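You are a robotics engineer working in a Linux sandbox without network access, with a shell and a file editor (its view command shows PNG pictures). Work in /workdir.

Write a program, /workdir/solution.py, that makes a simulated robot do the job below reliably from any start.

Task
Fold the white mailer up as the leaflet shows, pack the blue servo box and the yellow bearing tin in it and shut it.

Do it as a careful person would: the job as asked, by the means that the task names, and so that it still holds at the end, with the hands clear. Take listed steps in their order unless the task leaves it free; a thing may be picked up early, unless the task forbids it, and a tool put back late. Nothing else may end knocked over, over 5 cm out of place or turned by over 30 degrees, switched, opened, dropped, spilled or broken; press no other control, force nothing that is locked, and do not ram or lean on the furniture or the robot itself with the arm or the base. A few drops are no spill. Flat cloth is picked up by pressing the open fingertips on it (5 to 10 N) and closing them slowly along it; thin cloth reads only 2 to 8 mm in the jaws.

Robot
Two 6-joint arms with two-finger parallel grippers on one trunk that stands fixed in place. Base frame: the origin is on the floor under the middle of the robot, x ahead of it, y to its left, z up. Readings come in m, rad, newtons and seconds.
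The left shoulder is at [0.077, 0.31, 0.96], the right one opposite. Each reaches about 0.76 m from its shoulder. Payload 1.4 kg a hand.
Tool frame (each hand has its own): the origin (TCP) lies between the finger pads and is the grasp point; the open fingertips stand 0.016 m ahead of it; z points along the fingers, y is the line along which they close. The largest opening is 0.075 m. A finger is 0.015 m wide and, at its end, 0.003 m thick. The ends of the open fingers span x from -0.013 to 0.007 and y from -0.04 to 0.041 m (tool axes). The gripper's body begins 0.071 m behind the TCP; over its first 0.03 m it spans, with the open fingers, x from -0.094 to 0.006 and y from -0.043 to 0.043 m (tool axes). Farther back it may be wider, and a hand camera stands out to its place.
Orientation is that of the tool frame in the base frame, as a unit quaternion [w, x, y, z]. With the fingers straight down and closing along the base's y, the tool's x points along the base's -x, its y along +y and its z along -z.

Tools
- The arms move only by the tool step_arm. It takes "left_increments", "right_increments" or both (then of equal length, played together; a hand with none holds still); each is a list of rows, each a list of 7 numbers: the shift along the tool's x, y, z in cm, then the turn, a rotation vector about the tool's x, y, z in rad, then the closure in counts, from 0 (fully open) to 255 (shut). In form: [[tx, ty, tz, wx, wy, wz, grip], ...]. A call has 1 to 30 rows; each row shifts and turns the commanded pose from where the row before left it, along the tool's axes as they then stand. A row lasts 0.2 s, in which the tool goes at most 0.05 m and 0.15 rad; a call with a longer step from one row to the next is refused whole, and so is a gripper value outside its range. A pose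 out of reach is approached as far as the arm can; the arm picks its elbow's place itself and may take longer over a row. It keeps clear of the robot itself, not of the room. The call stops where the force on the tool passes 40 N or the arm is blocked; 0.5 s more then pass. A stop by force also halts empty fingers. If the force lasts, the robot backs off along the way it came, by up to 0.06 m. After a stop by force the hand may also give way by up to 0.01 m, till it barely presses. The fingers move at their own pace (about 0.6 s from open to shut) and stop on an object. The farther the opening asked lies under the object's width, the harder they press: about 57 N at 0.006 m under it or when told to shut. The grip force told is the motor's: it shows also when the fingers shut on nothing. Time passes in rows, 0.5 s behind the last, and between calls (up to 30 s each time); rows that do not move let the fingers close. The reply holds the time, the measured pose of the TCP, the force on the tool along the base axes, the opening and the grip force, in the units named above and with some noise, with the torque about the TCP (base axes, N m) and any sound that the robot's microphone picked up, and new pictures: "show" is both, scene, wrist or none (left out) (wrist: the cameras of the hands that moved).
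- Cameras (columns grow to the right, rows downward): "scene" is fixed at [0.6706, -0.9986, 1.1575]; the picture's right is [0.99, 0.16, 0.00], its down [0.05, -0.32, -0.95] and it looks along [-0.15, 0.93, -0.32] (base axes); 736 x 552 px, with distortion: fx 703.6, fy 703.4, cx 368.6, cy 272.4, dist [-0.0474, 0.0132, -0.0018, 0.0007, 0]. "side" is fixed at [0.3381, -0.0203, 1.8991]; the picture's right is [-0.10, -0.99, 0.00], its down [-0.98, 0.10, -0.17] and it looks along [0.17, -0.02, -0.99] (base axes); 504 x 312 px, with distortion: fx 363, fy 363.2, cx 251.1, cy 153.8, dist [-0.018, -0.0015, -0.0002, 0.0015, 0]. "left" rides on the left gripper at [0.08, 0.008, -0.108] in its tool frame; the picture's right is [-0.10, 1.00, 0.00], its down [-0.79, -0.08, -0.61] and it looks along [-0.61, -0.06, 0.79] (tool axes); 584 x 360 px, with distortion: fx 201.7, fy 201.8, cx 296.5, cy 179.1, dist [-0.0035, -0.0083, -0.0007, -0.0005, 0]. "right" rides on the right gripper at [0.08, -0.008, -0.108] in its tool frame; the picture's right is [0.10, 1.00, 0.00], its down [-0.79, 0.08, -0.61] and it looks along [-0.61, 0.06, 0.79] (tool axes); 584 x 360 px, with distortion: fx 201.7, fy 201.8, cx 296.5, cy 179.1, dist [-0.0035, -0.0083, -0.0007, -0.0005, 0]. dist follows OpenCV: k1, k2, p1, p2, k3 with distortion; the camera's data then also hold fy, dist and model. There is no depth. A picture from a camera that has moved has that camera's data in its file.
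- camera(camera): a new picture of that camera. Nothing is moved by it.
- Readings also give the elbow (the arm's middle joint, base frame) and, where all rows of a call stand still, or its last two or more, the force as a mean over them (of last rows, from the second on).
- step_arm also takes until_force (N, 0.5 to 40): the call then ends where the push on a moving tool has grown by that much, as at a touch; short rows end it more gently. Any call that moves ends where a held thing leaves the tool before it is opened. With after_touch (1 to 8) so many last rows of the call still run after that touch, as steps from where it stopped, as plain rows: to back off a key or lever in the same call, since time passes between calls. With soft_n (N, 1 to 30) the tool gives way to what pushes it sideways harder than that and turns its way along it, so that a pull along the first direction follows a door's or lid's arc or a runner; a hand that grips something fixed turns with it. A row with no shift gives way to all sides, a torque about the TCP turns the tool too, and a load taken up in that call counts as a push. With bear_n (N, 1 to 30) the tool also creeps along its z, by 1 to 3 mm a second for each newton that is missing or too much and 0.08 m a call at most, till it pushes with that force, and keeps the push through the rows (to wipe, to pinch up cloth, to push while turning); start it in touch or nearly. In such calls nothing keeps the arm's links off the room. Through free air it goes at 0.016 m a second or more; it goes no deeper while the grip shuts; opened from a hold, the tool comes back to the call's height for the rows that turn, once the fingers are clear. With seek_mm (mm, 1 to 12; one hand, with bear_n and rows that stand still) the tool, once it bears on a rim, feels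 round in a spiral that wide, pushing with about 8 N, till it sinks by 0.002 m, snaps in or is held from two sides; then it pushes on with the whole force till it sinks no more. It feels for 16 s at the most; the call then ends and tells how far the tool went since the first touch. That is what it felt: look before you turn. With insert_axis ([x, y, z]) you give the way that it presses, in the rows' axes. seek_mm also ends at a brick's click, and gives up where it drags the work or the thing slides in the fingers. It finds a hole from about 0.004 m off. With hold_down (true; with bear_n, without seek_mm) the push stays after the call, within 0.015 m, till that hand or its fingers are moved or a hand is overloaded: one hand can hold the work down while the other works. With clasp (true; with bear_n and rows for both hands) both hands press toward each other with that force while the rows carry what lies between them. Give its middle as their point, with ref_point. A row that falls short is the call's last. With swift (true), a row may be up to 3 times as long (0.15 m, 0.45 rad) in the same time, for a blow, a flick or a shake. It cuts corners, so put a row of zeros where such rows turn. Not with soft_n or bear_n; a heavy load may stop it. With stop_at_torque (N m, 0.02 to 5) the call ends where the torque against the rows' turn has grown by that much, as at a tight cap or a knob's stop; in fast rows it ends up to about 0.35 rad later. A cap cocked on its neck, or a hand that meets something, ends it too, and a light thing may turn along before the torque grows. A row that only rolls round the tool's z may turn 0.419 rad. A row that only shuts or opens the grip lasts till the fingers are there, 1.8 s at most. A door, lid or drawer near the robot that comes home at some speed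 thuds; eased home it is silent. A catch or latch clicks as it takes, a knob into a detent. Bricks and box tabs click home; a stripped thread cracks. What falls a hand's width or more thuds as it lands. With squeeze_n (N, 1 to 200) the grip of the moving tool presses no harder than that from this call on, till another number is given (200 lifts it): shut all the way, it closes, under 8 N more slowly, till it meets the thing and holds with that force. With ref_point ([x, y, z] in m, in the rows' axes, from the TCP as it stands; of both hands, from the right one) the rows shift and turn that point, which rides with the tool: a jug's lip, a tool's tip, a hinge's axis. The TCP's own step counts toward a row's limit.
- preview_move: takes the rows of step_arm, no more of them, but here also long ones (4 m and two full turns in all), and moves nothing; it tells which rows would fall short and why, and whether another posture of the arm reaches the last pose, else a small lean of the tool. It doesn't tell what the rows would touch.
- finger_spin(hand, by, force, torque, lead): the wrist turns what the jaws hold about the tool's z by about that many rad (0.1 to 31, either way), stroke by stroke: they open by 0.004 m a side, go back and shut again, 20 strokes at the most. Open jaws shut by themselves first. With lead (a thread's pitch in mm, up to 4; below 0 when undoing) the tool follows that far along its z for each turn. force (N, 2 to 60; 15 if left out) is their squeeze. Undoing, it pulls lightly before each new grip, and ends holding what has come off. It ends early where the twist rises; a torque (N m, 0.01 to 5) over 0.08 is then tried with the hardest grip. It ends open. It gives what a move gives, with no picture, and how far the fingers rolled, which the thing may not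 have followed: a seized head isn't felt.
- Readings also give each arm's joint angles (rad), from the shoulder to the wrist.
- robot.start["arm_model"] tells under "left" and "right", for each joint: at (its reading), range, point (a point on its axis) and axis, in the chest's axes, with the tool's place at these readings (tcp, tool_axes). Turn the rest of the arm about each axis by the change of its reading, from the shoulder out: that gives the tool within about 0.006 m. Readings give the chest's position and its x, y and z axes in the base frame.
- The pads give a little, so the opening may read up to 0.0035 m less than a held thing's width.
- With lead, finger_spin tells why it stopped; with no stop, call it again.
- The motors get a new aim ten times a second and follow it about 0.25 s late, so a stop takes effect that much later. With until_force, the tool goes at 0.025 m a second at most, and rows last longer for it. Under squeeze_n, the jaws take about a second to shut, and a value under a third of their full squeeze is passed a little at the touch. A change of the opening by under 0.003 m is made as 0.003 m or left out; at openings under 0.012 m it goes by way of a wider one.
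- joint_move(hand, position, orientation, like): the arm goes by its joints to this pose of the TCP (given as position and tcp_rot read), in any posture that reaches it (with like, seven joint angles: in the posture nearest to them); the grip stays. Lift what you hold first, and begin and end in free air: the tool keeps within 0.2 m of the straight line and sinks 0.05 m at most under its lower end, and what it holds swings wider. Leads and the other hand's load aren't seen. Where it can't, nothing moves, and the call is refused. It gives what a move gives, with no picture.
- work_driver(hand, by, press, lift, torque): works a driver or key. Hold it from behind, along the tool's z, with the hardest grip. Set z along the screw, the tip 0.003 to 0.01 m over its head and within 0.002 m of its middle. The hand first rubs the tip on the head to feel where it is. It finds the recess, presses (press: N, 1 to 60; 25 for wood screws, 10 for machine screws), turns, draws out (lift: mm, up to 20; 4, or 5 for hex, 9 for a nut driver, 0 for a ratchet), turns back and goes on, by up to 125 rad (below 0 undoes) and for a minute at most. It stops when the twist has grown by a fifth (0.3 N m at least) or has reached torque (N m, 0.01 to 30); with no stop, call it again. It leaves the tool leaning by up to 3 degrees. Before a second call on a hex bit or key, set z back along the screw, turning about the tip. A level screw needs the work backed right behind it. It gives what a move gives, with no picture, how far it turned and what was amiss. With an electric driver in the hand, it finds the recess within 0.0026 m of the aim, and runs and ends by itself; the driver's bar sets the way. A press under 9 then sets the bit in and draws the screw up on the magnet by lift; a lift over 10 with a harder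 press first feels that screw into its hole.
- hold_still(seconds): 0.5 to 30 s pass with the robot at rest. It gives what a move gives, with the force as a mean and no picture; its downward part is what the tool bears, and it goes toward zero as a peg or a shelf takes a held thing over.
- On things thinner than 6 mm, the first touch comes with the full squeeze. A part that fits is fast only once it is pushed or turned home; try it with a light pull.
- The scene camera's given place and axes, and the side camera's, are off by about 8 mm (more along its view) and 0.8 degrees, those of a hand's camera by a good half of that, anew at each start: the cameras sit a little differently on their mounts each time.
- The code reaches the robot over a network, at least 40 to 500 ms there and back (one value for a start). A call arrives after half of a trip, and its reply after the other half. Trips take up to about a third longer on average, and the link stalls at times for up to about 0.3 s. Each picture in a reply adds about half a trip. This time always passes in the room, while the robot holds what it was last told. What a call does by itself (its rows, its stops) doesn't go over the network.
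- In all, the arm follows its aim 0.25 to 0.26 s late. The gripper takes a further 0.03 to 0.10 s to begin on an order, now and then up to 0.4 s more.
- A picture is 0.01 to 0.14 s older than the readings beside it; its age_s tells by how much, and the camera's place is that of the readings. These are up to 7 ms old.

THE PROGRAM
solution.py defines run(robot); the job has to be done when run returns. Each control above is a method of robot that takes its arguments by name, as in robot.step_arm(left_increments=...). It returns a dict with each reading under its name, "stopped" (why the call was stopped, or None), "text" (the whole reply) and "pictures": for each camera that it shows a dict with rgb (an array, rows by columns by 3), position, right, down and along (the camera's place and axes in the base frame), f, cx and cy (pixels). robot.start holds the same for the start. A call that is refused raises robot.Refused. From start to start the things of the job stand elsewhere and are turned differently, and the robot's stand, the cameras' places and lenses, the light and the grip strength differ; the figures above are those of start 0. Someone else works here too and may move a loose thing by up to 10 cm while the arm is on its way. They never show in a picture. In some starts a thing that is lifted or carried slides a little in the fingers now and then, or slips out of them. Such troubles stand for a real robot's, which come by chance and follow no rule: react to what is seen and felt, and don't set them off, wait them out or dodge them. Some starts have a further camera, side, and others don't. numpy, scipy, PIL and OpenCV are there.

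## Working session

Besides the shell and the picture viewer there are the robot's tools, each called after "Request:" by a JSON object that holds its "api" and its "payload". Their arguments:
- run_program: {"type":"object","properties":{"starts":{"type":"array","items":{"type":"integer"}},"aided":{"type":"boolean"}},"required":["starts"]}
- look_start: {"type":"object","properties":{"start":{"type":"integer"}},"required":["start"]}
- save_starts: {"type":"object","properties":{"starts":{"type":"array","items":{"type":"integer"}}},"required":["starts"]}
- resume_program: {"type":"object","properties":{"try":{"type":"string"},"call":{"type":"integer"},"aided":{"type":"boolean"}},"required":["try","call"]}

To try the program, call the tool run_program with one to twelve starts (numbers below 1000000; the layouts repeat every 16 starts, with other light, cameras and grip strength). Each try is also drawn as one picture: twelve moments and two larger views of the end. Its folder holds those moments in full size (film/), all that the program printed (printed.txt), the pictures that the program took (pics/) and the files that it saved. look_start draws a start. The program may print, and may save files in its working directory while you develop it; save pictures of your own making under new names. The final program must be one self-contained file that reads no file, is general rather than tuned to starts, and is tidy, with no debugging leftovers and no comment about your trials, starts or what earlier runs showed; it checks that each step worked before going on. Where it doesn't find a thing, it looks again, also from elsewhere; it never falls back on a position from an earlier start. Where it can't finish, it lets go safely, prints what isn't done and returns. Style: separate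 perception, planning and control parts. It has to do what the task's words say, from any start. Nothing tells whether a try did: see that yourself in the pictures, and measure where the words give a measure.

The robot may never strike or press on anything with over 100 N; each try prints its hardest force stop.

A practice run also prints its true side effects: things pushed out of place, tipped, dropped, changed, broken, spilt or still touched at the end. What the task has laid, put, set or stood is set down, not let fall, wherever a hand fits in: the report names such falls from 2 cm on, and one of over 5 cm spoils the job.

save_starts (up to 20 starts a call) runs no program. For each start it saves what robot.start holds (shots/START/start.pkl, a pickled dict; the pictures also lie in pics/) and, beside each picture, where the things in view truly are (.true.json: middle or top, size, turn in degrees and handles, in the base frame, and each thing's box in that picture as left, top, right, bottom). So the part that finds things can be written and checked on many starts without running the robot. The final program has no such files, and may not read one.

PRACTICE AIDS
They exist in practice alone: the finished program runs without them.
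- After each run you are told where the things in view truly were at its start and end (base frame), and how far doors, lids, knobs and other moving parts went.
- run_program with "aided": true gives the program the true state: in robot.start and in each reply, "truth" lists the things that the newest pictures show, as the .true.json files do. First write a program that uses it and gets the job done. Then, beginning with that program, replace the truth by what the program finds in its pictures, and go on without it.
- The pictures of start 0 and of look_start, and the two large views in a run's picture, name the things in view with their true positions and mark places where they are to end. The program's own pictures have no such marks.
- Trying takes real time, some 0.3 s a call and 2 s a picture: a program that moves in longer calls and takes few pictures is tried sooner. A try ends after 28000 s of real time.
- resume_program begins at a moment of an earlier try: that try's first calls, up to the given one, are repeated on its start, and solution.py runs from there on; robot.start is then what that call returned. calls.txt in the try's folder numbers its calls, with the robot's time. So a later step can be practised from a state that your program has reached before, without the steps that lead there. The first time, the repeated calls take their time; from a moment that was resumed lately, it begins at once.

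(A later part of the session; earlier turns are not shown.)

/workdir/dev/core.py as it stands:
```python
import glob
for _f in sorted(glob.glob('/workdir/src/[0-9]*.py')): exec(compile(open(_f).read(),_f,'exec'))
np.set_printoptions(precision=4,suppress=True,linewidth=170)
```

```bash
cd /workdir; cat src/10_geometry.py src/20_arm.py src/30_mailer.py src/50_planning.py src/60_control.py
```

```text
import re

import cv2
import numpy as np
from scipy.ndimage import gaussian_filter, map_coordinates
from scipy.optimize import least_squares
from scipy.spatial.transform import Rotation

# ======================================================================================
# Geometry
# ======================================================================================

rad, deg = np.radians, np.degrees
HANDS = ("left", "right")
SIDE = {"left": -1, "right": 1}
OTHER = {"left": "right", "right": "left"}
TABLE_Z = 0.74


class Unfinished(Exception):
    """The job cannot go on; the message says what is not done."""


def mm(*values):
    return np.array(values, float) / 1000


def unit(v):
    v = np.asarray(v, float)
    return v / np.linalg.norm(v)


def wrap(angle):
    return (angle + np.pi) % (2 * np.pi) - np.pi


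def rot_x(a):
    c, s = np.cos(a), np.sin(a)
    return np.array([[1, 0, 0], [0, c, -s], [0, s, c]])


def rot_y(a):
    c, s = np.cos(a), np.sin(a)
    return np.array([[c, 0, s], [0, 1, 0], [-s, 0, c]])


def rot_z(a):
    c, s = np.cos(a), np.sin(a)
    return np.array([[c, -s, 0], [s, c, 0], [0, 0, 1]])


def rot_exp(w):
    return cv2.Rodrigues(np.array(w, float))[0]


def rot_log(R):
    return Rotation.from_matrix(R).as_rotvec()


def pose(p=(0, 0, 0), R=None):
    """A 4 x 4 rigid transform."""
    T = np.eye(4)
    T[:3, 3] = p
    if R is not None:
        T[:3, :3] = R
    return T


def nudge(v):
    """The small transform given by a shift and a rotation vector."""
    return pose(v[:3], rot_exp(v[3:]))


def inverse(T):
    return pose(-T[:3, :3].T @ T[:3, 3], T[:3, :3].T)


def apply(T, points):
    return np.asarray(points) @ T[:3, :3].T + T[:3, 3]


def on_table(x, y, yaw):
    return pose((x, y, TABLE_Z), rot_z(yaw))


def yaw_of(T):
    return np.arctan2(T[1, 0], T[0, 0])


def gap(A, B):
    """Distance and angle between two poses."""
    return np.linalg.norm(A[:3, 3] - B[:3, 3]), np.linalg.norm(rot_log(A[:3, :3].T @ B[:3, :3]))


def blend(A, B, t):
    turn = rot_exp(t * rot_log(A[:3, :3].T @ B[:3, :3]))
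    return pose(A[:3, 3] + t * (B[:3, 3] - A[:3, 3]), A[:3, :3] @ turn)


def attitude(fingers, camera_side):
    """Tool axes from the way the fingers point and the side that the camera is on."""
    z = unit(fingers)
    x = unit(np.asarray(camera_side, float) - z * (z @ camera_side))
    return np.column_stack([x, np.cross(z, x), z])


# ======================================================================================
# Arm model
# ======================================================================================

DOWN = np.diag([-1.0, 1.0, -1.0])
JOINT_LOW = np.array([-2.583, -1.536, 0.39, -1.536, 0.035, -2.059])
JOINT_HIGH = np.array([3.019, 2.059, 3.054, 1.536, 3.107, 2.059])
JOINT_STIFFNESS = np.array([80.0, 80.0, 80.0, 10.0, 10.0, 10.0])
JOINT_FLEX = np.array([0.002, 0.002, 0.001, 0.008, 0.01, 0.008])
JOINT_FRICTION = rad(np.array([0.25, 0.65, 0.45, 0.4, 0.35, 0.35]))
UPPER_ARM, FOREARM, FOREARM_BEND = 0.264, np.hypot(0.245, 0.06), np.arctan2(0.06, 0.245)
WRIST_LINK = 0.074
WRIST_TO_TCP = mm(44, 0, 166.3)
TIP = mm(0, 0, 16)
OPENING = 0.075


def arm_root(hand):
    return np.array([0.06, -0.3 * SIDE[hand], 0.96])


def arm_chain(hand, q):
    """The TCP's pose, and a point on and the direction of each joint's axis."""
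    s, root = SIDE[hand], arm_root(hand)
    R1 = rot_z(s * q[0])
    shoulder = root + 0.02 * R1[:, 0]
    elbow = shoulder + UPPER_ARM * (R1 @ rot_y(q[1]))[:, 2]
    wrist = elbow + FOREARM * (R1 @ rot_y(q[1] + q[2] - FOREARM_BEND))[:, 2]
    R4 = R1 @ rot_y(q[1] + q[2] + q[3] - np.pi)
    centre = wrist - WRIST_LINK * R4[:, 2]
    R5 = R4 @ rot_x(-s * (q[4] - np.pi / 2))
    R = R5 @ rot_z(-s * q[5]) @ DOWN
    points = np.array([root, shoulder, elbow, wrist, centre, centre])
    axes = np.array([[0, 0, s], R1[:, 1], R1[:, 1], R1[:, 1], -s * R4[:, 0], -s * R5[:, 2]])
    return pose(centre + R @ WRIST_TO_TCP, R), points, axes


def forward(hand, q):
    return arm_chain(hand, q)[0]


def backward(hand, T):
    """Joint angles for a pose of the TCP; beyond reach the arm is stretched toward it."""
    s = SIDE[hand]
    centre = T[:3, 3] - T[:3, :3] @ WRIST_TO_TCP - arm_root(hand)
    swing = np.arctan2(centre[1], centre[0])
    M = rot_z(-swing) @ T[:3, :3] @ DOWN
    pitch, roll = np.arctan2(M[0, 2], M[2, 2]), np.arctan2(M[1, 0], M[1, 1])
    lean = -np.arcsin(np.clip(M[1, 2], -1, 1))
    r = np.hypot(centre[0], centre[1]) - 0.02 + WRIST_LINK * np.sin(pitch)
    z = centre[2] + WRIST_LINK * np.cos(pitch)
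    cosine = (r * r + z * z - UPPER_ARM**2 - FOREARM**2) / (2 * UPPER_ARM * FOREARM)
    bend = np.arccos(np.clip(cosine, -1, 1))
    q2 = np.arctan2(r, z) - np.arctan2(FOREARM * np.sin(bend), UPPER_ARM + FOREARM * np.cos(bend))
    q3 = bend + FOREARM_BEND
    return np.array([s * swing, q2, q3, pitch + np.pi - q2 - q3, np.pi / 2 - s * lean, -s * roll])


def joint_room(q):
    """The least distance of any joint from its end."""
    return min((q - JOINT_LOW).min(), (JOINT_HIGH - q).min())


def joint_load(hand, q, force):
    """The joint torques that exert a force with the fingertips."""
    tool, points, axes = arm_chain(hand, q)
    return np.cross(axes, apply(tool, TIP) - points) @ force


def weight_load(hand, q):
    """The joint torques from the arm's own weight."""
    T, points, axes = arm_chain(hand, q)
    masses = np.array([1.47, 0.98, 0.47, 0.4, 0.6])
    centres = np.array([(points[1] + points[2]) / 2, (points[2] + points[3]) / 2,
                        0.3 * points[3] + 0.7 * points[4],
                        points[4] + 0.03 * T[:3, 2], points[4] + 0.09 * T[:3, 2]])
    borne = np.arange(1, 6)[None, :] >= np.arange(6)[:, None]
    moment = ((centres[None] - points[:, None]) * (borne * masses)[..., None]).sum(1)
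    return 9.81 * (axes[:, 1] * moment[:, 0] - axes[:, 0] * moment[:, 1])


class ArmModel:
    """Where a hand and its camera truly are for given motor readings.

    The errors are rows of six: joint offsets, sag per newton metre, gain, the play in
    the gears, the place of the arm's root, and the camera's seat on the hand.
    """

    SPREAD = np.array([[0.03] * 6,
                       [0.001, 0.002, 0.002, 0.015, 0.015, 0.001],
                       [0.006] * 6,
                       [0.002, 0.001, 0.001, 0.001, 0.001, 0.001],
                       [0.004] * 3 + [0.004] * 3,
                       [0.007] * 3 + [0.008] * 3])
    MIDDLE = np.array([0.6, 1.0, 1.3, 0.9, np.pi / 2, 0.0])

    def __init__(self, hand, seat):
        self.hand, self.seat = hand, seat
        self.errors = np.zeros((6, 6))

    def _joint_error(self, q, heading, load=None):
        offset, sag, gain, play = self.errors[:4]
        load = weight_load(self.hand, q) if load is None else load
        return offset + sag * load + gain * (q - self.MIDDLE) + play * heading

    def _root(self):
        root = pose(arm_root(self.hand))
        return root @ nudge(self.errors[4]) @ inverse(root)

    def tool(self, q, heading=0.0, load=None):
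        return self._root() @ forward(self.hand, q + self._joint_error(q, heading, load))

    def camera_in_tool(self):
        return pose(self.errors[5, :3]) @ self.seat @ pose(R=rot_exp(self.errors[5, 3:]))

    def joints(self, T, heading=0.0):
        """The motor readings at which the TCP truly has this pose."""
        wanted = backward(self.hand, inverse(self._root()) @ T)
        q = wanted - self.errors[0]
        return wanted - self._joint_error(q, heading)

    def reaches(self, T, room=0.03):
        return joint_room(self.joints(T)) > room


# ======================================================================================
# The mailer: its die line in mm, from the middle of the floor, x right, y toward the lid
# ======================================================================================

BOARD = 0.003


def mirrored(outline):
    return [(-x, y) for x, y in outline[::-1]]


def both_halves(half):
    return list(half) + mirrored(half)


def flipped(outline):
    return [(x, -y) for x, y in outline[::-1]]


EAR = [(95, 60.3), (144.7, 60.3), (147.9, 63.5), (147.9, 98.7), (124, 112.3), (95, 114.6)]
WING = [(87.3, 118.7), (101, 122), (112.2, 130.3), (124.7, 143.9), (137.8, 165.2),
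        (137.8, 202.2), (87.3, 219.6)]
TUCK = [(83.4, 225.3), (83.4, 258.5), (80.8, 267.5), (73.3, 275.2), (63.5, 277.8)]
NOTCH = [(0, -106), (7.5, -108.5), (11.5, -116.8)]

# name: (parent, a point on the crease, the crease's direction, outline anticlockwise)
PANELS = {
    "floor": (None, None, None, both_halves([(98.3, -56.5), (98.3, 56.5)])),
    "front wall": ("floor", (0, -56.5), (-1, 0),
                   mirrored(NOTCH[1:]) + NOTCH + [(95, -116.8), (95, -56.5), (-95, -56.5),
                                                  (-95, -116.8)]),
    "back wall": ("floor", (0, 56.5), (1, 0), both_halves([(95, 56.5), (95, 115.5)])),
    "lid": ("back wall", (0, 115.5), (1, 0), both_halves([(87.3, 115.5), (87.3, 225.3)])),
    "tuck flap": ("lid", (0, 225.3), (1, 0), both_halves(TUCK)),
}
for _hand, _s in SIDE.items():
    for _name, _parent, _crease, _outline in (
        ("front ear", "front wall", 95, flipped(EAR)),
        ("back ear", "back wall", 95, EAR),
        ("lid wing", "lid", 87.3, WING),
        ("outer wall", "floor", 98.3, [(98.3, -58.3), (157.3, -58.3), (157.3, 58.3), (98.3, 58.3)]),
        ("wall top", f"{_hand} outer wall", 157.3,
         [(157.3, -54.4), (164.2, -54.4), (164.2, 54.4), (157.3, 54.4)]),
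        ("inner wall", f"{_hand} wall top", 164.2,
         [(164.2, -54.4), (222.8, -51.6), (222.8, 51.6), (164.2, 54.4)]),
    ):
        PANELS[f"{_hand} {_name}"] = (_parent, (_s * _crease, 0), (0, -_s),
                                      _outline if _s > 0 else mirrored(_outline))
CREASES = [name for name in PANELS if name != "floor"]


def panel_poses(angles):
    """For each panel the transform from the flat blank to its folded place."""
    poses = {"floor": np.eye(4)}
    for name in CREASES:
        parent, point, direction, _ = PANELS[name]
        hinge = np.append(mm(*point), BOARD / 2)
        R = rot_exp(np.append(direction, 0) * angles.get(name, 0.0))
        poses[name] = poses[parent] @ pose(hinge - R @ hinge, R)
    return poses


def blank_mask(x, y):
    """Which of these places (m) the flat blank covers."""
    image = np.zeros((1200, 1200), np.uint8)
    for *_, outline in PANELS.values():
        cv2.fillPoly(image, [np.round(np.array(outline) * 2 + 600).astype(np.int32)], 1)
    return map_coordinates(image, [y * 2000 + 600, x * 2000 + 600], order=0) > 0


def blank_rim(step=4.0):
    """Points on the outer rim of the flat blank's upper face, and their outward normals."""
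    points, normals = [], []
    for *_, outline in PANELS.values():
        for a, b in zip(np.array(outline), np.roll(outline, -1, 0)):
            length = np.linalg.norm(b - a)
            count = int(length / step) if length > 9 else 0
            for t in (np.arange(count) + 0.5) / max(count, 1):
                points.append((a + t * (b - a)) / 1000)
                normals.append([(b[1] - a[1]) / length, (a[0] - b[0]) / length])
    points, normals = np.array(points), np.array(normals)
    outside = ~blank_mask(*(points + 0.005 * normals).T)
    at_tab = (abs(points[:, 0]) > 0.22) & (abs(abs(points[:, 1]) - 0.03) < 0.014)
    keep = outside & ~at_tab
    return (np.column_stack([points[keep], np.full(keep.sum(), BOARD)]),
            np.column_stack([normals[keep], np.zeros(keep.sum())]))




def crease_frame(name, angles=None):
    """A frame on a crease, in its parent's under side: x along it, y out over the unfolded flap."""
    parent, point, direction, _ = PANELS[name]
    frame = pose(mm(*point, 0), rot_z(np.arctan2(direction[1], direction[0])))
    return panel_poses(angles or {})[parent] @ frame


# ======================================================================================
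# Planning
# ======================================================================================

class Way:
    """A point on a hand's way: its true pose, opening (m) and the push (N) it is to give.

    The step is the longest row (m) on the leg that leads there; rest is rows spent there.
    """

    FREE = 0.03

    def __init__(self, tool, opening=None, push=(0, 0, 0), step=FREE, rest=0):
        self.tool, self.opening, self.push = tool, opening, np.asarray(push, float)
        self.step, self.rest = step, rest


UP = np.array([0.0, 0.0, 1.0])
HAND_CORNERS = np.array([mm(x, y, z) for xs, ys, zs in (((105,), (-20, 20), (-96, -129)),
                                                        ((-94, 8), (-48, 48), (-54, -84)),
                                                        ((-74, -14), (-28, 28), (-120, -160, -200)))
                         for x in xs for y in ys for z in zs])
SHELF_X, SHELF_Z = 0.16, 0.905


def leaning(bearing, lean, roll=0):
    """Tool axes with the fingers leaning toward a bearing; unrolled, the camera trails (degrees)."""
    return rot_z(rad(bearing)) @ rot_y(-rad(lean)) @ DOWN @ rot_z(rad(roll))


def tip_at(point, R):
    """The tool's pose with the middle of the fingertips at a point."""
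    return pose(point - R @ TIP, R)


def tip_drop(R, opening=0.0):
    """How far the fingertips' lowest corner lies under their middle."""
    return 0.0063 * abs(R[2, 0]) + (0.004 + opening / 2) * abs(R[2, 1])


def ease(arm, tools):
    """How freely an arm takes these poses: from 1 on, clear of its joints' ends and the trunk."""
    worst = np.inf
    for tool in tools:
        tool = getattr(tool, "tool", tool)
        corners = apply(tool, HAND_CORNERS)
        body = np.maximum(corners[:, 0] - SHELF_X, corners[:, 2] - SHELF_Z).min()
        worst = min(worst, joint_room(arm.joints(tool)) / 0.08, body / 0.025)
        if worst < 0:
            break
    return worst


def first_free(arm, plans):
    """The first of these ways that the arm takes freely, else the freest; and its ease."""
    best = (None, -np.inf)
    for plan in plans:
        score = ease(arm, plan)
        if score > best[1]:
            best = (plan, score)
        if score >= 1:
            break
    return best


# Nooks in the flat blank's rim: a fingertip's place in them, the way out, how well they hold it.
NOOKS = [(mm(side * x, y, 0), unit([side * out_x, out_y, 0]), cone) for side in (1, -1)
         for x, y, out_x, out_y, cone in ((154, 63, 1, 1, 70), (154, -63, 1, -1, 70),
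                                          (110, 121, 1, 0.3, 65), (90, 227, 1, 0.8, 60))]
NOOKS.append((mm(0, -116, 0), unit([0, -1, 0]), 38))
CAGES = [(a, b) for a in NOOKS for b in NOOKS if a is not b
         and unit(a[0] - b[0]) @ a[1] > np.cos(rad(a[2])) and unit(b[0] - a[0]) @ b[1] > np.cos(rad(b[2]))]


def cage_way(start, end, nook, opposite, R):
    """A fingertip goes down into a nook of the blank, takes it along and leaves it."""
    blanks = [blend(start, end, t) for t in np.linspace(0, 1, 7)]
    spots = np.array([apply(T, nook[0]) for T in blanks]) + UP * tip_drop(R)
    inward = np.array([T[:3, :3] @ unit(opposite[0] - nook[0]) for T in blanks])
    onward = np.gradient(spots, axis=0)
    onward /= np.linalg.norm(onward, axis=1)[:, None] + 0.002
    beside = spots[0] + 0.015 * start[:3, :3] @ nook[1]
    leave = 0.007 * end[:3, :3] @ nook[1]

    def at(spot, push=(0, 0, 0), **pace):
        return Way(tip_at(spot, R), 0, push, **pace)

    return [at(beside + 0.06 * UP), at(beside + 0.025 * UP), at(beside, -2 * UP, step=0.008, rest=1),
            at(spots[0], 2.6 * inward[0] - 2 * UP, step=0.006, rest=1),
            *[at(spots[k], inward[k] + 1.6 * onward[k] - 2 * UP, step=0.012) for k in range(7)],
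            at(spots[-1], inward[-1] - 2 * UP, rest=1),
            at(spots[-1] + leave + 0.002 * UP, step=0.004),
            at(spots[-1] + 2 * leave + 0.06 * UP, step=0.02)]


def plan_slide(arms, blank, goal, table_edge):
    """Ways for both hands that slide the blank as far toward a goal as one stroke can."""
    turn = gap(blank, goal)[1]
    for part in np.array([1, 0.7, 0.5, 0.3, 0.15]) * min(1, rad(65) / (turn + 1e-9)):
        end, choices = blend(blank, goal, part), []
        for cage in CAGES:
            spots = np.array([apply(blend(blank, end, t), [nook[0] for nook in cage]) for t in (0, 0.5, 1)])
            if spots[..., 0].min() < table_edge + 0.022 or (spots[:, 0, 1] - spots[:, 1, 1]).min() < 0.14:
                continue
            ways, cost = {}, sum(70 - nook[2] for nook in cage) / 200 + 0.05 * unit(cage[0][1] + cage[1][1] + UP)[1]**2
            for hand, nook, opposite, spot in zip(HANDS, cage, cage[::-1], spots[1]):
                bearing = deg(np.arctan2(*(spot - arm_root(hand))[1::-1]))
                ways[hand], score = first_free(arms[hand], (
                    cage_way(blank, end, nook, opposite, leaning(bearing, lean, roll * SIDE[hand]))
                    for lean in (0, 7, 14, 20) for roll in (0, 45, -45, 80, -80)))
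                cost += 1 + ways[hand][0].tool[2, 2] if score >= 1 else np.inf
            choices.append((cost, ways))
        if choices and min(cost for cost, _ in choices) < np.inf:
            return min(choices, key=lambda choice: choice[0])[1], end
    raise Unfinished("the blank lies where the hands cannot slide it")


def pinch_way(crease, along, width, tilt, flip, turn=48, press=13, behind=0.004):
    """One finger holds the blank down behind a crease while the other takes the flap's edge up.

    Returns the way down, the pinch and the way off.
    """
    opening = min(width + behind + 0.008, OPENING)
    R = rot_x(rad(-2.5)) @ rot_y(rad(tilt)) @ rot_z(np.pi * flip) @ DOWN
    down = tip_at(np.array([along, opening / 2 - behind, BOARD / 2 + 0.0063 * abs(R[2, 0])]), R)
    pivot = np.array([0, -behind - 0.004, BOARD])

    def at(height, turn, jaws, force, inward=0.0, **pace):
        turned = pose(pivot + UP * height) @ pose(R=rot_x(rad(turn))) @ pose(-pivot - [0, inward, 0])
        return Way(crease @ turned @ down, jaws, -force * UP, **pace)

    shut, bite = width - 0.02, (opening - width - behind) / 2
    return ([at(0.06, 0, opening, 0), at(0.025, 0, opening, 0), at(0, 0, opening, 1, step=0.008),
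             at(0, 0, opening, press, rest=1)],
            [at(0, 0, shut, press, bite, rest=4), at(0, turn, shut, press, bite, step=0.012)],
            [at(0, turn, OPENING, 3, step=0.02, rest=2), at(0.03, turn, OPENING, 0, step=0.02),
             at(0.07, turn / 2, OPENING, 0)])


def hold_way(box, spot, R, press=12):
    """A shut hand comes down on a flat panel and presses it to the table; and its way back."""
    R = box[:3, :3] @ R
    point = apply(box, mm(*spot, 3)) + UP * tip_drop(R)

    def at(height, force=0, **pace):
        return Way(tip_at(point + height * UP, R), 0, -force * UP, **pace)

    return ([at(0.08), at(0.025), at(0, 1, step=0.008), at(0, press, rest=1)],
            [at(0, 1), at(0.012, step=0.008), at(0.08)])


def round_crease(crease, along, radius, angle, behind):
    """A point behind a flap that stands at an angle (mm, degrees)."""
    return apply(crease, mm(along, 0, 1.5) + rot_x(rad(angle)) @ mm(0, radius, -behind))


# ======================================================================================
# Control
# ======================================================================================

def read_pose(reply, hand):
    w, x, y, z = reply[f"{hand}_tcp_rot"]
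    return pose(reply[f"{hand}_position"], Rotation.from_quat([x, y, z, w]).as_matrix())


class Hands:
    """Moves both hands in true poses, making up for the joints' errors and friction."""

    ROWS_PER_CALL = 30

    def __init__(self, robot):
        self.robot, self.reply = robot, robot.start
        self.cameras = list(robot.start["pictures"])
        self.arms, self.command, self.goal, self.aim, self.heading = {}, {}, {}, {}, {}
        for hand in HANDS:
            tool = read_pose(self.reply, hand)
            seat = inverse(tool) @ View(robot.start["pictures"][hand]).pose
            self.arms[hand] = ArmModel(hand, seat)
            self.command[hand] = tool
            self.goal[hand] = Way(tool, self.reply[f"{hand}_gripper_width"])
            self.aim[hand], self.heading[hand] = self.joints(hand), np.zeros(6)
        self.friction = {hand: JOINT_FRICTION.copy() for hand in HANDS}
        self.fixed = {}

    def joints(self, hand):
        return backward(hand, read_pose(self.reply, hand))

    def tool(self, hand):
        """Where the hand truly is."""
        q = self.joints(hand)
        flex = JOINT_FLEX * joint_load(hand, q, self.goal[hand].push)
        return self.arms[hand].tool(q - flex, self.heading[hand])

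    def width(self, hand):
        return self.reply[f"{hand}_gripper_width"]

    def recalibrated(self):
        """Restate the hands' goals after their models have changed."""
        for hand in HANDS:
            self.goal[hand].tool = self.arms[hand].tool(self.aim[hand], self.heading[hand])

    def look(self, camera):
        view = View(self.robot.camera(camera=camera)["pictures"][camera])
        if camera in HANDS:
            view.pose = self.tool(camera) @ self.arms[camera].camera_in_tool()
        elif camera in self.fixed:
            view.pose = self.fixed[camera]
        return view

    def _rows(self, hand, way):
        """The increments that take the command to one point of a way."""
        arm = self.arms[hand]
        q = arm.joints(way.tool, self.heading[hand])
        if joint_room(q) < -0.02:
            raise Unfinished(f"the {hand} hand cannot reach {np.round(way.tool[:3, 3], 3)}")
        self.heading[hand] = np.clip(self.heading[hand] + (q - self.aim[hand]) / 0.002, -1, 1)
        self.aim[hand], self.goal[hand] = q, way
        lead = self.friction[hand] * self.heading[hand]
        lead += joint_load(hand, q, way.push) * (1 / JOINT_STIFFNESS + JOINT_FLEX)
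        return self._row_to(hand, q + lead)

    def _row_to(self, hand, q):
        target = forward(hand, np.clip(q, JOINT_LOW + 0.003, JOINT_HIGH - 0.003))
        step = inverse(self.command[hand]) @ target
        shift, turn = step[:3, 3], rot_log(step[:3, :3])
        part = min(1, 0.048 / (np.linalg.norm(shift) + 1e-9), 0.145 / (np.linalg.norm(turn) + 1e-9))
        self.command[hand] = self.command[hand] @ nudge(part * np.concatenate([shift, turn]))
        closure = int(round(255 * np.clip(1 - self.goal[hand].opening / OPENING, 0, 1)))
        return [*map(float, 100 * part * shift), *map(float, part * turn), closure]

    def _send(self, rows, **options):
        self.reply = self.robot.step_arm(**{f"{h}_increments": r for h, r in rows.items()}, **options)
        if self.reply["stopped"] or "out of reach" in self.reply["text"]:
            for hand in HANDS if self.reply["stopped"] else rows:
                self.command[hand] = read_pose(self.reply, hand)
                self.aim[hand], self.heading[hand] = self.joints(hand), np.zeros(6)
                self.goal[hand] = Way(self.tool(hand), self.goal[hand].opening)
            return False
        return True

    def move(self, ways, carrying=False, **options):
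        """Take the hands along their ways together; false if the robot stopped short.

        ways: {hand: a pose, a Way or a list of them}. Unless the hand is carrying something,
        it goes on when card slips from between its fingers.
        """
        ways = {h: [w if isinstance(w, Way) else Way(w) for w in (v if isinstance(v, list) else [v])]
                for h, v in ways.items()}
        dense = self._fill_in(ways)
        for hand, way in dense.items():
            for point in way:
                if not self.arms[hand].reaches(point.tool, -0.02):
                    raise Unfinished(f"the {hand} hand cannot reach {np.round(point.tool[:3, 3], 3)}")
        while left := len(next(iter(dense.values()))):
            done, resting = min(left, self.ROWS_PER_CALL), dict(self.goal)
            rows = {hand: [self._rows(hand, point) for point in way[:done]] for hand, way in dense.items()}
            if not self._send(rows, **options):
                slip = re.search(r"row (\d+).*left the tool", self.reply["text"])
                if carrying or not slip:
                    return False
                done = int(slip[1])
                dense = {hand: dense[hand] + dense[hand][-1:] if hand in dense else [resting[hand]] * (left + 1)
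                         for hand in HANDS}
            dense = {hand: way[done:] for hand, way in dense.items()}
        return True

    def _fill_in(self, ways):
        """The ways with one point for each row."""
        dense = {hand: [self.goal[hand]] for hand in ways}
        for k in range(max(map(len, ways.values()))):
            legs = {h: (dense[h][-1], v[k] if k < len(v) else dense[h][-1]) for h, v in ways.items()}
            paths = {hand: self._path(hand, *leg) for hand, leg in legs.items()}
            count = max(self._row_count(paths[hand], *leg) for hand, leg in legs.items())
            rest = max(v[k].rest for v in ways.values() if k < len(v))
            for hand, (a, b) in legs.items():
                opening = a.opening if b.opening is None else b.opening
                dense[hand] += [Way(paths[hand](t), opening, a.push + t * (b.push - a.push))
                                for t in [*(np.arange(1, count + 1) / count)] + [1] * rest]
        return {hand: way[1:] for hand, way in dense.items()}

    def _path(self, hand, a, b):
        """The poses along a leg: straight where it is slow, else evenly by the joints."""
        if b.step < Way.FREE:
            return lambda t: blend(a.tool, b.tool, t)
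        first, last = backward(hand, a.tool), backward(hand, b.tool)
        return lambda t: b.tool if t == 1 else forward(hand, first + t * (last - first))

    @staticmethod
    def _row_count(path, a, b):
        tools = [path(t) for t in np.linspace(0, 1, 5)]
        shift, turn = 4 * np.max([gap(*pair) for pair in zip(tools, tools[1:])], 0)
        rows = max(shift / b.step, turn / min(0.125, 6 * b.step), np.linalg.norm(b.push - a.push) / 6)
        return max(1, int(np.ceil(rows - 1e-3)))
```

```bash
cd /workdir; cat dev/harness.py dev/x.py dev/mk dev/lg dev/mont.py; cat runs/061_start2/printed.txt; ls runs/061_start2 runs/061_start2/pics; cat src/70_survey.py
```

```text
# development only
import pickle,glob,os,time,traceback
np.set_printoptions(precision=4,suppress=True,linewidth=170)
_LOG=open('log.txt','w');SHOTS=[]
def note(*a): print(*a,file=_LOG,flush=True)
SHORT=lambda n:''.join(w[0] for w in n.replace('white mailer ','').split()).upper()
class Spy:
    def __init__(s,robot): s.r=robot;s.start=robot.start;s.n=0;s.Refused=robot.Refused;s.last=robot.start;s.truth={};s.tag='';s._tr(robot.start)
    def _tr(s,r):
        t=r.get('truth')
        if isinstance(t,dict): t=t['things']
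        s.fresh={x['name']:x for x in t or []};s.truth.update(s.fresh)
    def __getattr__(s,name):
        f=getattr(s.r,name)
        def g(**k):
            r=f(**k);s.n+=1;s._tr(r)
            if 'time_s' in r: s.last=r
            extra=[l for l in r['text'].split('\n') if l and not any(l.startswith(k) for k in('left_','right_','chest','time_s','left joints allow','right joints allow','taken','stops so far'))]
            if extra or r['stopped']: note('  #%d'%s.n,*[e.split('(the readings')[0].split('; the comm')[0] for e in extra or [r['stopped']]])
            return r
        return g
_look=Hands.look
def _look2(self,camera,tag=None):
    v=_look(self,camera);sp=self.robot
    SHOTS.append(dict(tag=f'{camera} {sp.tag if tag is None else tag} #{sp.n}',cam=camera,pic=dict(rgb=v.rgb,position=v.pose[:3,3],right=v.pose[:3,0],down=v.pose[:3,1],along=v.pose[:3,2],f=v.focal[0],fy=v.focal[1],cx=v.centre[0],cy=v.centre[1],dist=v.distortion),truth=dict(sp.fresh),tools={h:self.tool(h) for h in HANDS},widths={h:self.width(h) for h in HANDS},joints={h:self.joints(h) for h in HANDS},W=getattr(self,'W',None)))
    return v
Hands.look=_look2
def true_frame(sp):
    m=sp.truth['white mailer'];return on_table(*m['centre'][:2],rad(m['yaw']))
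def angles(sp,only=None):
    m=sp.truth.get('white mailer')
    if not m: return ''
    return ' '.join(f'{SHORT(n)}={t["now"]:.0f}' for n,t in sorted(sp.fresh.items()) if 'now' in t and (SHORT(n) in only.split() if only else abs(t['now'])>0.5))+f' @{m["centre"][0]*1000:.0f},{m["centre"][1]*1000:.0f},{m["yaw"]:.0f}'+(f' tilt {m["tilt"]}' if m.get('tilt') else '')
def checkpoint(hands,name,**state):
    sp=hands.robot;d={k:v for k,v in hands.__dict__.items() if k not in('robot','reply')}
    d['arms']={h:(a.seat,a.errors) for h,a in hands.arms.items()};d['goal']={h:w.__dict__ for h,w in hands.goal.items()}
    r=sp.hold_still(seconds=0.5);hands.reply=r
    pickle.dump(dict(h=d,state=state,n=sp.n,truth=sp.truth,name=name,key=(r['time_s'],r['left_position'],r['right_position'])),open(f'ck_{name}.pkl','wb'));note(f'CHECKPOINT {name} call {sp.n}')
def restore(sp):
    r=sp.start
    if r['time_s']==0: return None,None,None
    best=None
    for f in glob.glob('/workdir/runs/*/ck_*.pkl'):
        c=pickle.load(open(f,'rb'));k=c['key'];e=abs(k[0]-r['time_s'])*0.001+np.abs(np.r_[k[1],k[2]]-np.r_[r['left_position'],r['right_position']]).sum()-1e-14*os.path.getmtime(f)
        if best is None or e<best[0]: best=(e,c,f)
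    e,c,f=best;note('resumed',f,round(e,4))
    h=Hands.__new__(Hands);h.__dict__.update(c['h']);h.robot=sp;h.reply=r;sp.n=c['n'];sp.truth={**c['truth'],**sp.truth}
    for k in HANDS:
        a=ArmModel(k,h.arms[k][0]);a.errors=h.arms[k][1];h.arms[k]=a;h.goal[k]=Way(**h.goal[k])
    return h,c['name'],c['state']
def run(robot):
    sp=Spy(robot);t=time.time()
    try: main(sp)
    except Exception: note(traceback.format_exc()[-900:])
    finally:
        note('calls',sp.n,'real',round(time.time()-t));pickle.dump(SHOTS,open('shots.pkl','wb'))
def main(sp):
    hands,name,S=begin(sp);L='left';R='right';B=truthB(hands);st0=side_log(hands,L,B)
    def st(t): st0(t);note('     ',*[now(sp,'left '+k) for k in('outer wall','wall top','inner wall')])
    hands.move({L:[chain(B,L,*s,r,d,f,off) for s,r,d,f,off in(((90,62,12),42,45,(-2,0),(0,8)),((90,80,20),42,45,(-2,-.5),(0,0)),((90,90,35),38,42,(-2,-1.2),(0,0)),((90,92,55),28,45,(-1,-1.2),(0,0)))]});st('hook')
    hands.move({R:[E_(B,R,44,2,rest=1),up(E_(B,R,60),.02,step=.01),up(E_(B,R,60),.06)]});st('free')
    hands.move({L:[chain(B,L,90,88,66,18,48,(0,-.5)),fing(B,L,(-23,10),0,26)]});st('low')
    checkpoint(hands,'low')
    for q in(8,14,22,32):
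        hands.move({L:jaws(B,L,(-3.5 if q>14 else -7,10),0,0,(0,0),rest=4)},squeeze_n=q);st(q)
        if hands.width(L)<.011: break
    sp.hold_still(seconds=2);st('held')
    hands.move({L:jaws(B,L,(-3.5,10),0,12,rest=3)});st('loose')
    hands.move({L:jaws(B,L,(-12,12),0,45,rest=3)});st('open')
    hands.move({L:jaws(B,L,(-15,85),0,60,step=.02)});st('off');hands.look('left')
    checkpoint(hands,'lside')
#!/bin/bash
# dev/mk experiment.py : build a development solution.py
cd /workdir; cat src/[0-9]*.py dev/harness.py dev/xlib.py $1 > solution.py; python3 -m py_compile solution.py
#!/bin/bash
d=$(ls -d /workdir/runs/* | sort -V | tail -1); sed 's/  */ /g;s/\[ /[/g' $d/log.txt | cut -c1-${1:-200}
import sys,cv2,numpy as np,glob,pickle
def mont(ims,cols,w,out='/tmp/a.png',labels=None):
    h=max(int(i.shape[0]*w/i.shape[1]) for i in ims);T=[]
    for k,i in enumerate(ims):
        t=np.zeros((h,w,3),np.uint8);hh=int(i.shape[0]*w/i.shape[1]);t[:hh]=cv2.resize(i,(w,hh),interpolation=cv2.INTER_AREA if w<i.shape[1] else cv2.INTER_CUBIC)
        if labels: cv2.putText(t,str(labels[k]),(4,16),0,0.5,(255,40,40),1,cv2.LINE_AA)
        T.append(t)
    while len(T)%cols: T.append(np.zeros_like(T[0]))
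    cv2.imwrite(out,np.vstack([np.hstack(T[i:i+cols]) for i in range(0,len(T),cols)])[...,::-1])
def last(): return sorted(glob.glob('/workdir/runs/*'),key=lambda s:int(s.split('/')[-1].split('_')[0]))[-1]
if __name__=='__main__':
    S=pickle.load(open(last()+'/shots.pkl','rb'))
    idx=eval(sys.argv[3]) if len(sys.argv)>3 else range(len(S))
    mont([S[i]['pic']['rgb'] for i in idx],int(sys.argv[1]),int(sys.argv[2]),labels=[f'{i} {S[i]["tag"]}' for i in idx])
runs/061_start2:
calls.txt
ck_low.pkl
ck_lside.pkl
film
film.png
log.txt
pics
printed.txt
shots.pkl
solution.py

runs/061_start2/pics:
198_left.json
198_left.png
def park_pose(hand):
    return pose((0.25, -0.40 * SIDE[hand], 0.96), DOWN)


def survey_poses(hand, blank, count, start):
    """Varied poses from which a hand's camera sees the blank, each reachable from the last."""
    chance = np.random.default_rng(0)
    middle = apply(blank, mm(0, 30, 0))
    poses, last = [], start
    for _ in range(20000):
        p = middle + [chance.uniform(-0.13, 0.08), chance.uniform(-0.13, 0.13), chance.uniform(0.06, 0.16)]
        bearing = np.arctan2(*(p - arm_root(hand))[1::-1])
        lean, swing = chance.uniform(-45, 20), chance.uniform(-45, 45)
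        roll = chance.uniform(20, 95) * (-1)**len(poses)
        tool = pose(p, rot_z(bearing) @ rot_y(rad(lean)) @ rot_x(rad(swing)) @ rot_z(rad(roll)) @ DOWN)
        eye, sight = apply(tool, mm(80, 0, -108)), tool[:3, :3] @ [-0.45, 0, 0.89]
        spot = eye + sight * (TABLE_Z - eye[2]) / min(sight[2], -0.1)
        low = apply(tool, [mm(-95, -70, -55), mm(-95, 70, -55), mm(100, 0, -110)])[:, 2].min()
        if sight[2] > -0.7 or np.linalg.norm(spot - middle) > 0.08 or low < TABLE_Z + 0.06 or p[0] > 0.52:
            continue
        if all(joint_room(backward(hand, blend(last, tool, t))) > 0.08 for t in np.linspace(0.1, 1, 10)):
            poses.append(tool)
            last = tool
            if len(poses) == count:
                break
    return poses


def survey(hands):
    """Find the flat blank and learn from it where hands and cameras truly are."""
    hands.move({hand: Way(park_pose(hand), OPENING) for hand in HANDS})
    fixed = {name: hands.look(name) for name in hands.cameras if name not in HANDS}
    blank, _ = search_blank(fixed.values())
    records, fingertips = [], {}
    for hand in HANDS:
        views, lags = [], []
        hover = pose((0.33, -0.2 * SIDE[hand], 0.9), DOWN)
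        hands.move({hand: hover})
        for tool in survey_poses(hand, blank, 8, hover):
            hands.move({hand: Way(tool, rest=1)})
            view = hands.look(hand)
            seen = Sighting(view, search_blank([view], blank)[0])
            views.append(view)
            if seen.count:
                records.append((hand, hands.joints(hand), hands.heading[hand].copy(), seen, 0))
            lags.append((backward(hand, hands.command[hand]) - hands.joints(hand)) * hands.heading[hand])
        hands.friction[hand] = (np.median(lags, 0) + JOINT_FRICTION) / 2
        note("friction", hand, np.round(deg(np.median(lags, 0)), 2), np.round(deg(np.std(lags, 0)), 2))
        fingertips[hand] = (views[0], find_fingertips(views, hands.arms[hand].seat))
        hands.move({hand: [hover, park_pose(hand)]})
    (blank,), misfits = calibrate(hands.arms, records, fingertips, [blank])
    note("misfits", np.round(misfits, 1))
    hands.recalibrated()
    for name, view in fixed.items():
        seen = Sighting(view, search_blank([view])[0])
        if seen.count:
            hands.fixed[name] = blank @ seen.camera
    return blank
```

```bash
cd /workdir; cat src/40_perception.py; cat dev/design.py
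```

```text
# ======================================================================================
# Perception
# ======================================================================================

class View:
    """A picture with its lens and the camera's pose (x right, y down, z along)."""

    def __init__(self, picture):
        self.rgb = np.ascontiguousarray(picture["rgb"])
        u, _, v = np.linalg.svd(np.array([picture[k] for k in ("right", "down", "along")], float).T)
        self.pose = pose(picture["position"], u @ v)
        self.focal = np.array([picture["f"], picture.get("fy", picture["f"])], float)
        self.centre = np.array([picture["cx"], picture["cy"]], float)
        self.distortion = np.array(picture.get("dist", np.zeros(5)), float)
        self.size = np.array(self.rgb.shape[1::-1])
        colour = self.rgb.astype(np.float32)
        self.grey = gaussian_filter(colour.mean(2), 0.7)
        self.blue = gaussian_filter(np.log(colour[..., 2] + 15), 0.7)
        self.paleness = gaussian_filter(np.log((colour[..., 2] + 8) / (colour[..., 0] + 8)), 1.0)
        dark = (self.grey < 0.42 * np.percentile(self.grey, 85)).astype(np.uint8)
        self.dark = cv2.morphologyEx(dark, cv2.MORPH_OPEN, np.ones((5, 5), np.uint8))

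    def project(self, points, camera=None):
        """Pixels of points; those behind the camera land far outside the picture."""
        camera = self.pose if camera is None else camera
        local = (points - camera[:3, 3]) @ camera[:3, :3]
        depth = np.maximum(local[..., 2], 1e-4)
        x, y = local[..., 0] / depth, local[..., 1] / depth
        k1, k2, p1, p2, k3 = self.distortion
        r2 = np.minimum(x * x + y * y, 1.2 * ((self.size / 2 / self.focal)**2).sum())
        scale = 1 + r2 * (k1 + r2 * (k2 + r2 * k3))
        xc, yc = np.clip(x, -2, 2), np.clip(y, -2, 2)
        bent = np.stack([x * scale + 2 * p1 * xc * yc + p2 * (r2 + 2 * xc * xc),
                         y * scale + p1 * (r2 + 2 * yc * yc) + 2 * p2 * xc * yc], -1)
        return bent * self.focal + self.centre

    def inside(self, pixels, border=3):
        return ((pixels > border) & (pixels < self.size - 1 - border)).all(-1)

    def rays(self, pixels):
        lens = np.array([[self.focal[0], 0, self.centre[0]], [0, self.focal[1], self.centre[1]],
                         [0, 0, 1]])
        flat = cv2.undistortPoints(np.asarray(pixels, float).reshape(-1, 1, 2), lens,
                                   self.distortion).reshape(-1, 2)
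        return np.column_stack([flat, np.ones(len(flat))]) @ self.pose[:3, :3].T

    def on_plane(self, pixels, z):
        rays, eye = self.rays(pixels), self.pose[:3, 3]
        return eye + rays * ((z - eye[2]) / np.minimum(rays[:, 2], -1e-3))[:, None]


def sample(image, pixels, order=1):
    return map_coordinates(image, [pixels[..., 1], pixels[..., 0]], order=order, mode="nearest")


def search_blank(views, near=None):
    """The flat blank's rough place on the table by its shape, and how well it matches."""
    cell, half = 0.004, 75
    centre, reach = ((0.42, 0.0), (80, 110)) if near is None else (near[:2, 3], (36, 36))
    xs, ys = (c + cell * np.arange(-r - half, r + half + 1) for c, r in zip(centre, reach))
    table = np.stack([*np.meshgrid(xs, ys), np.full((len(ys), len(xs)), TABLE_Z + BOARD)], -1)
    evidence = np.zeros(table.shape[:2], np.float32)
    for view in views:
        pixels = view.project(table)
        seen = view.inside(pixels) & (sample(view.dark, pixels, 0) == 0)
        pale = sample(view.paleness, pixels)
        if seen.sum() > 500:
            wood = np.percentile(pale[seen], 25)
            white = max(np.percentile(pale[seen], 97), wood + 0.2)
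            evidence += seen * np.clip((pale - (wood + white) / 2) * 3 / (white - wood), -1, 1)
    evidence = np.clip(evidence, -1, 1).astype(np.float32)
    x, y = np.meshgrid(*[cell * np.arange(-half, half + 1)] * 2)
    mask = blank_mask(x, y).astype(np.float32)
    template = (2 * mask - 1) * np.abs(mask - gaussian_filter(mask, 4))
    template /= np.abs(template).sum()
    yaws = np.arange(-180, 180, 3.0) if near is None else deg(yaw_of(near)) + np.arange(-45, 46, 1.5)
    best = (-1.0, None)
    for yaw in yaws:
        turn = cv2.getRotationMatrix2D((half, half), -yaw, 1)
        scores = cv2.matchTemplate(evidence, cv2.warpAffine(template, turn, template.shape),
                                   cv2.TM_CCORR)
        _, score, _, (i, j) = cv2.minMaxLoc(scores)
        if score > best[0]:
            best = (score, on_table(xs[i + half], ys[j + half], rad(yaw)))
    return best[1], best[0]


RIM, RIM_NORMALS = blank_rim()


def strongest_step(steps, offsets):
    """For each row of a filter's answers the place of its peak, between samples, and its height."""
    k = np.clip(steps.argmax(1), 1, len(offsets) - 2)
    a, b, c = (steps[np.arange(len(k)), k + d] for d in (-1, 0, 1))
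    fraction = np.clip(0.5 * (a - c) / np.minimum(a - 2 * b + c, -1e-9), -1, 1)
    return offsets[k] + fraction * (offsets[1] - offsets[0]), b


class Sighting:
    """A camera's pose in the flat blank's frame, fitted to the rim in one picture."""

    def __init__(self, view, blank):
        start, shift = inverse(blank) @ view.pose, np.zeros(6)
        hidden = cv2.dilate(view.dark, np.ones((7, 7), np.uint8))
        along = np.cross([0, 0, 1], RIM_NORMALS)

        def camera(v):
            return pose(start[:3, 3] + v[:3], rot_exp(v[3:]) @ start[:3, :3])

        self.count = 0
        for radius in (14, 10, 7, 5, 3, 3):
            pixels = view.project(RIM, camera(shift))
            tangent = view.project(RIM + 0.001 * along, camera(shift)) - pixels
            normal = np.column_stack([-tangent[:, 1], tangent[:, 0]])
            normal /= np.linalg.norm(normal, axis=1)[:, None] + 1e-9
            offsets = np.arange(-radius - 0.5, radius + 0.6, 0.5)
            profile = sample(view.paleness if radius > 5 else view.blue,
                             pixels[:, None] + offsets[None, :, None] * normal[:, None])
            offset, height = strongest_step(profile[:, :-2] - profile[:, 2:], offsets[1:-1])
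            found = pixels + offset[:, None] * normal
            use = (height > 0.035) & view.inside(found) & (sample(hidden, found, 0) == 0)
            if use.sum() < 40:
                return

            def misfit(v):
                off = ((view.project(RIM[use], camera(v)) - found[use]) * normal[use]).sum(1)
                return np.concatenate([off, 20 * v[:3], 4 * v[3:]])

            fit = least_squares(misfit, shift, loss="cauchy", f_scale=max(0.5, radius / 5),
                                x_scale=0.01, max_nfev=12)
            shift = fit.x
        close = np.abs(fit.fun[:-6]) < 0.8
        if close.mean() > 0.7:
            self.count = close.sum()
        self.camera = camera(shift)
        self.covariance = 0.35 * np.linalg.inv(fit.jac.T @ fit.jac)

    def misfit(self, camera, slack=0.0):
        """How far another pose of the camera lies from the sighting, in standard deviations."""
        off = np.concatenate([camera[:3, 3] - self.camera[:3, 3],
                              rot_log(camera[:3, :3] @ self.camera[:3, :3].T)])
        spread = self.covariance + np.diag([0.0004 + slack] * 3 + [0.0015 + 3 * slack] * 3)**2
        return np.linalg.solve(np.linalg.cholesky(spread), off)


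FINGERTIP_CORNERS = np.array([mm(6.0, -38.8, 14.0), mm(6.0, 38.8, 14.0)])


def find_fingertips(views, seat):
    """The pixels of the open fingertips, which stay dark in all pictures of a hand's camera."""
    brightest = np.max([v.rgb.mean(2) / np.percentile(v.grey, 85) for v in views], 0)
    found = []
    for u, v in views[0].project(FINGERTIP_CORNERS, seat).astype(int) - 20:
        window = cv2.resize(brightest[v:v + 48, u:u + 41].astype(np.float32), None, fx=5, fy=5,
                            interpolation=cv2.INTER_CUBIC)
        level = (np.percentile(window[-50:], 8) + np.median(window[:60])) / 2
        count, labels, stats, _ = cv2.connectedComponentsWithStats((window < level).astype(np.uint8))
        rows, columns = np.nonzero(labels == 1 + stats[1:, 4].argmax()) if count > 1 else ([0], [0])
        top = np.min(rows)
        if top < 3:
            return None
        found.append([u + (columns[rows < top + 8].mean() + 0.5) / 5 - 0.5, v + top / 5 - 0.5])
    return np.array(found)


def calibrate(arms, records, fingertips, places):
    """Fit the arms' errors and the blank's places to the sightings of the flat blank.

    A record is (hand, joints, heading, sighting, index into places). Returns the places
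    and each record's misfit.
    """
    loads = [weight_load(hand, q) for hand, q, *_ in records]

    def unpack(x):
        for k, hand in enumerate(HANDS):
            arms[hand].errors = x[36 * k:36 * k + 36].reshape(6, 6) * ArmModel.SPREAD
        return [on_table(*v) for v in 0.01 * x[72:].reshape(-1, 3)]

    def sighting_misfits(x):
        blanks = unpack(x)
        seats = {hand: arms[hand].camera_in_tool() for hand in HANDS}
        return [seen.misfit(inverse(blanks[k]) @ arms[hand].tool(q, heading, load) @ seats[hand])
                for (hand, q, heading, seen, k), load in zip(records, loads)]

    def misfit(x):
        parts = sighting_misfits(x)
        for hand, (view, pixels) in fingertips.items():
            seat = arms[hand].camera_in_tool()
            parts.append((view.project(FINGERTIP_CORNERS, seat) - pixels).ravel() / 0.25)
        off = np.concatenate(parts)
        return np.concatenate([off / (1 + (off / 4)**2)**0.25, x[:72]])

    start = np.concatenate([(arms[hand].errors / ArmModel.SPREAD).ravel() for hand in HANDS]
                           + [100 * np.array([*T[:2, 3], yaw_of(T)]) for T in places])
    x = least_squares(misfit, start, max_nfev=10, ftol=1e-4).x
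    return unpack(x), [np.linalg.norm(m) for m in sighting_misfits(x)]


"""offline clearance checks"""
from core import *
from scipy.spatial import cKDTree
def _ring(x0,x1,y0,y1,s,d=5):
    nx,ny=max(2,int(abs(x1-x0)/d)+1),max(2,int(abs(y1-y0)/d)+1)
    X,Y=np.linspace(x0,x1,nx),np.linspace(y0,y1,ny)
    return [(x,y,s) for x in X for y in(y0,y1)]+[(x,y,s) for x in(x0,x1) for y in Y]
_S=[0,10,25,50,66,75];_X=[-6,-13,-26,-52,-94,-94];_T=[4,5,9,20,25,25]
FINGER=np.array([p for s in np.arange(0,76,3) for p in _ring(np.interp(s,_S,_X),6.5,0,np.interp(s,_S,_T),s,4)],float)
BODY=[p for s in(70,77,85,92,100) for p in _ring(-94,8,-48,48,s,7)]+[(x,y,s) for s in(70,100) for x in range(-90,8,10) for y in range(-40,41,10)]
BODY+=[(-44+30*np.cos(a),30*np.sin(a),s) for s in range(100,215,9) for a in np.arange(0,6.28,.3)]
BODY+=[p for s in(112,120,128,137,145) for p in _ring(72,105,-20,20,s,7)]+[p for s in(122,138) for p in _ring(-15,72,-10,10,s,7)]
BODY=np.array(BODY,float)
def _tool(P): return np.c_[P[:,0],P[:,1],16-P[:,2]]/1000
def cloud(hand,T,w):
    "world points, distance from the tip"
    F=np.vstack([FINGER*[1,s,1]+[0,s*w*500,0] for s in(1,-1)]);P=np.vstack([F,BODY]);out=[apply(T,_tool(P))];s=[P[:,2]]
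    q=backward(hand,T);_,pts,ax=arm_chain(hand,q)
    out5=ax[4]*-SIDE[hand]
    for a,b,r in((pts[4]+0.03*out5,pts[4]+0.10*out5,.034),(pts[4]+0.06*out5,pts[3],.034),(pts[3],pts[2],.036)):
        u=unit(b-a);v=unit(np.cross(u,[.3,.2,1]));c=np.array([a+t*(b-a)+r*(np.cos(k)*v+np.sin(k)*np.cross(u,v)) for t in np.linspace(0,1,int(np.linalg.norm(b-a)/.015)+2) for k in np.arange(0,6.28,.5)])
        out.append(c);s.append(np.full(len(c),300))
    return np.vstack(out),np.concatenate(s),joint_room(q)
def panel_dist(P,name,T):
    L=apply(inverse(T),P)*1000;O=np.array(PANELS[name][3],float);A=O;Bv=np.roll(O,-1,0)-O
    d=L[:,None,:2]-A;t=np.clip((d*Bv).sum(2)/((Bv**2).sum(1)+1e-9),0,1);e=np.linalg.norm(d-t[...,None]*Bv,axis=2).min(1)
    cross=((A[:,1]>L[:,None,1])!=(A[:,1]+Bv[:,1]>L[:,None,1]))&(L[:,None,0]<A[:,0]+Bv[:,0]*(L[:,None,1]-A[:,1])/(Bv[:,1]+1e-12))
    e[cross.sum(1)%2==1]=0
    return np.hypot(e,np.abs(L[:,2]-1.5))-1.5
def clearance(B,ang,tools,contact=(),tip=14):
    """tools {hand:(T,opening)}; contact: names that the fingertips may touch. Returns {what:mm}"""
    poses=panel_poses({k:rad(v) for k,v in ang.items()});out={};C={}
    for h,(T,w) in tools.items():
        P,s,room=cloud(h,T,w);C[h]=P;out[h[0]+':reach']=deg(room)*3
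        out[h[0]+':table']=(P[s>tip,2].min()-TABLE_Z)*1000
        out[h[0]+':shelf']=np.maximum(P[:,0]-0.16,np.maximum(P[:,2]-0.9,0.8-P[:,2])).min()*1000
        for n in PANELS:
            Tn=B@poses[n];O=np.array(PANELS[n][3]);c=apply(Tn,np.r_[O.mean(0),0]/1000)
            m=np.linalg.norm(P-c,axis=1)<np.linalg.norm(O-O.mean(0),axis=1).max()/1000+0.03
            if n in contact: m&=s>tip
            if m.any(): out[h[0]+':'+n]=panel_dist(P[m],n,Tn).min()+(4 if n in contact else 0)
    if len(C)==2: out['hands']=cKDTree(C['left']).query(C['right'],distance_upper_bound=0.06)[0].min()*1000-12
    return out
def worst(c,n=3,below=12): return ', '.join(f'{k} {v:.0f}' for k,v in sorted(c.items(),key=lambda kv:kv[1])[:n] if v<below)
def draw(B,ang,tools,size=420,span=0.62):
    poses=panel_poses({k:rad(v) for k,v in ang.items()});ims=[]
    for (u,v),c in(((0,1),(0,.04)),((0,2),(0,.2)),((1,2),(.04,.2))):
        im=np.full((size,size,3),255,np.uint8);px=lambda P:np.c_[size/2+(P[:,u]-c[0])*size/span,size/2-(P[:,v]-c[1])*size/span].astype(np.int32)
        for h,(T,w) in tools.items():
            p=px(apply(inverse(B),cloud(h,T,w)[0]));p=p[((p>=0)&(p<size)).all(1)];im[p[:,1],p[:,0]]=(255,0,0) if h=='left' else (0,130,0)
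        for n in PANELS: O=np.array(PANELS[n][3])/1000;cv2.polylines(im,[px(apply(poses[n],np.c_[O,np.full(len(O),.0015)]))],True,(0,0,0),1)
        ims.append(im)
    return np.hstack(ims)

def tilted(toward,t): return np.array([np.cos(rad(toward))*np.sin(rad(t)),np.sin(rad(toward))*np.sin(rad(t)),-np.cos(rad(t))])
def att(toward,t,roll=0):
    "fingers lean t toward the bearing; roll 0: camera side underneath (behind), +-90: camera level"
    return rot_z(rad(toward))@rot_y(-rad(t))@DOWN@rot_z(rad(roll))
def at(B,p,R,tip=TIP): return B@pose(mm(*p)-R@tip,R)
def P_(x,y=0,yaw=-90): return on_table(x,y,rad(yaw))
def search(f,*grids,n=5):
    import itertools
    out=[]
    for g in itertools.product(*grids):
        c={}
        for d in f(*g):
            for k,v in d.items(): c[k]=min(c.get(k,99),v)
            if min(c.values())<-15: break
        out.append((min(c.values()),g,worst(c,4,25)))
    for o in sorted(out,key=lambda o:-o[0])[:n]: print(round(o[0]),o[1],o[2])
def polar(along,r,th,off=0): return np.array([along,r*np.cos(rad(th))+off*np.sin(rad(th)),1.5+r*np.sin(rad(th))-off*np.cos(rad(th))])
def cp(name,ang,along,r,th,off): return apply(crease_frame(name,{k:rad(v) for k,v in ang.items()}),polar(along,r,th,off)/1000)*1000
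```

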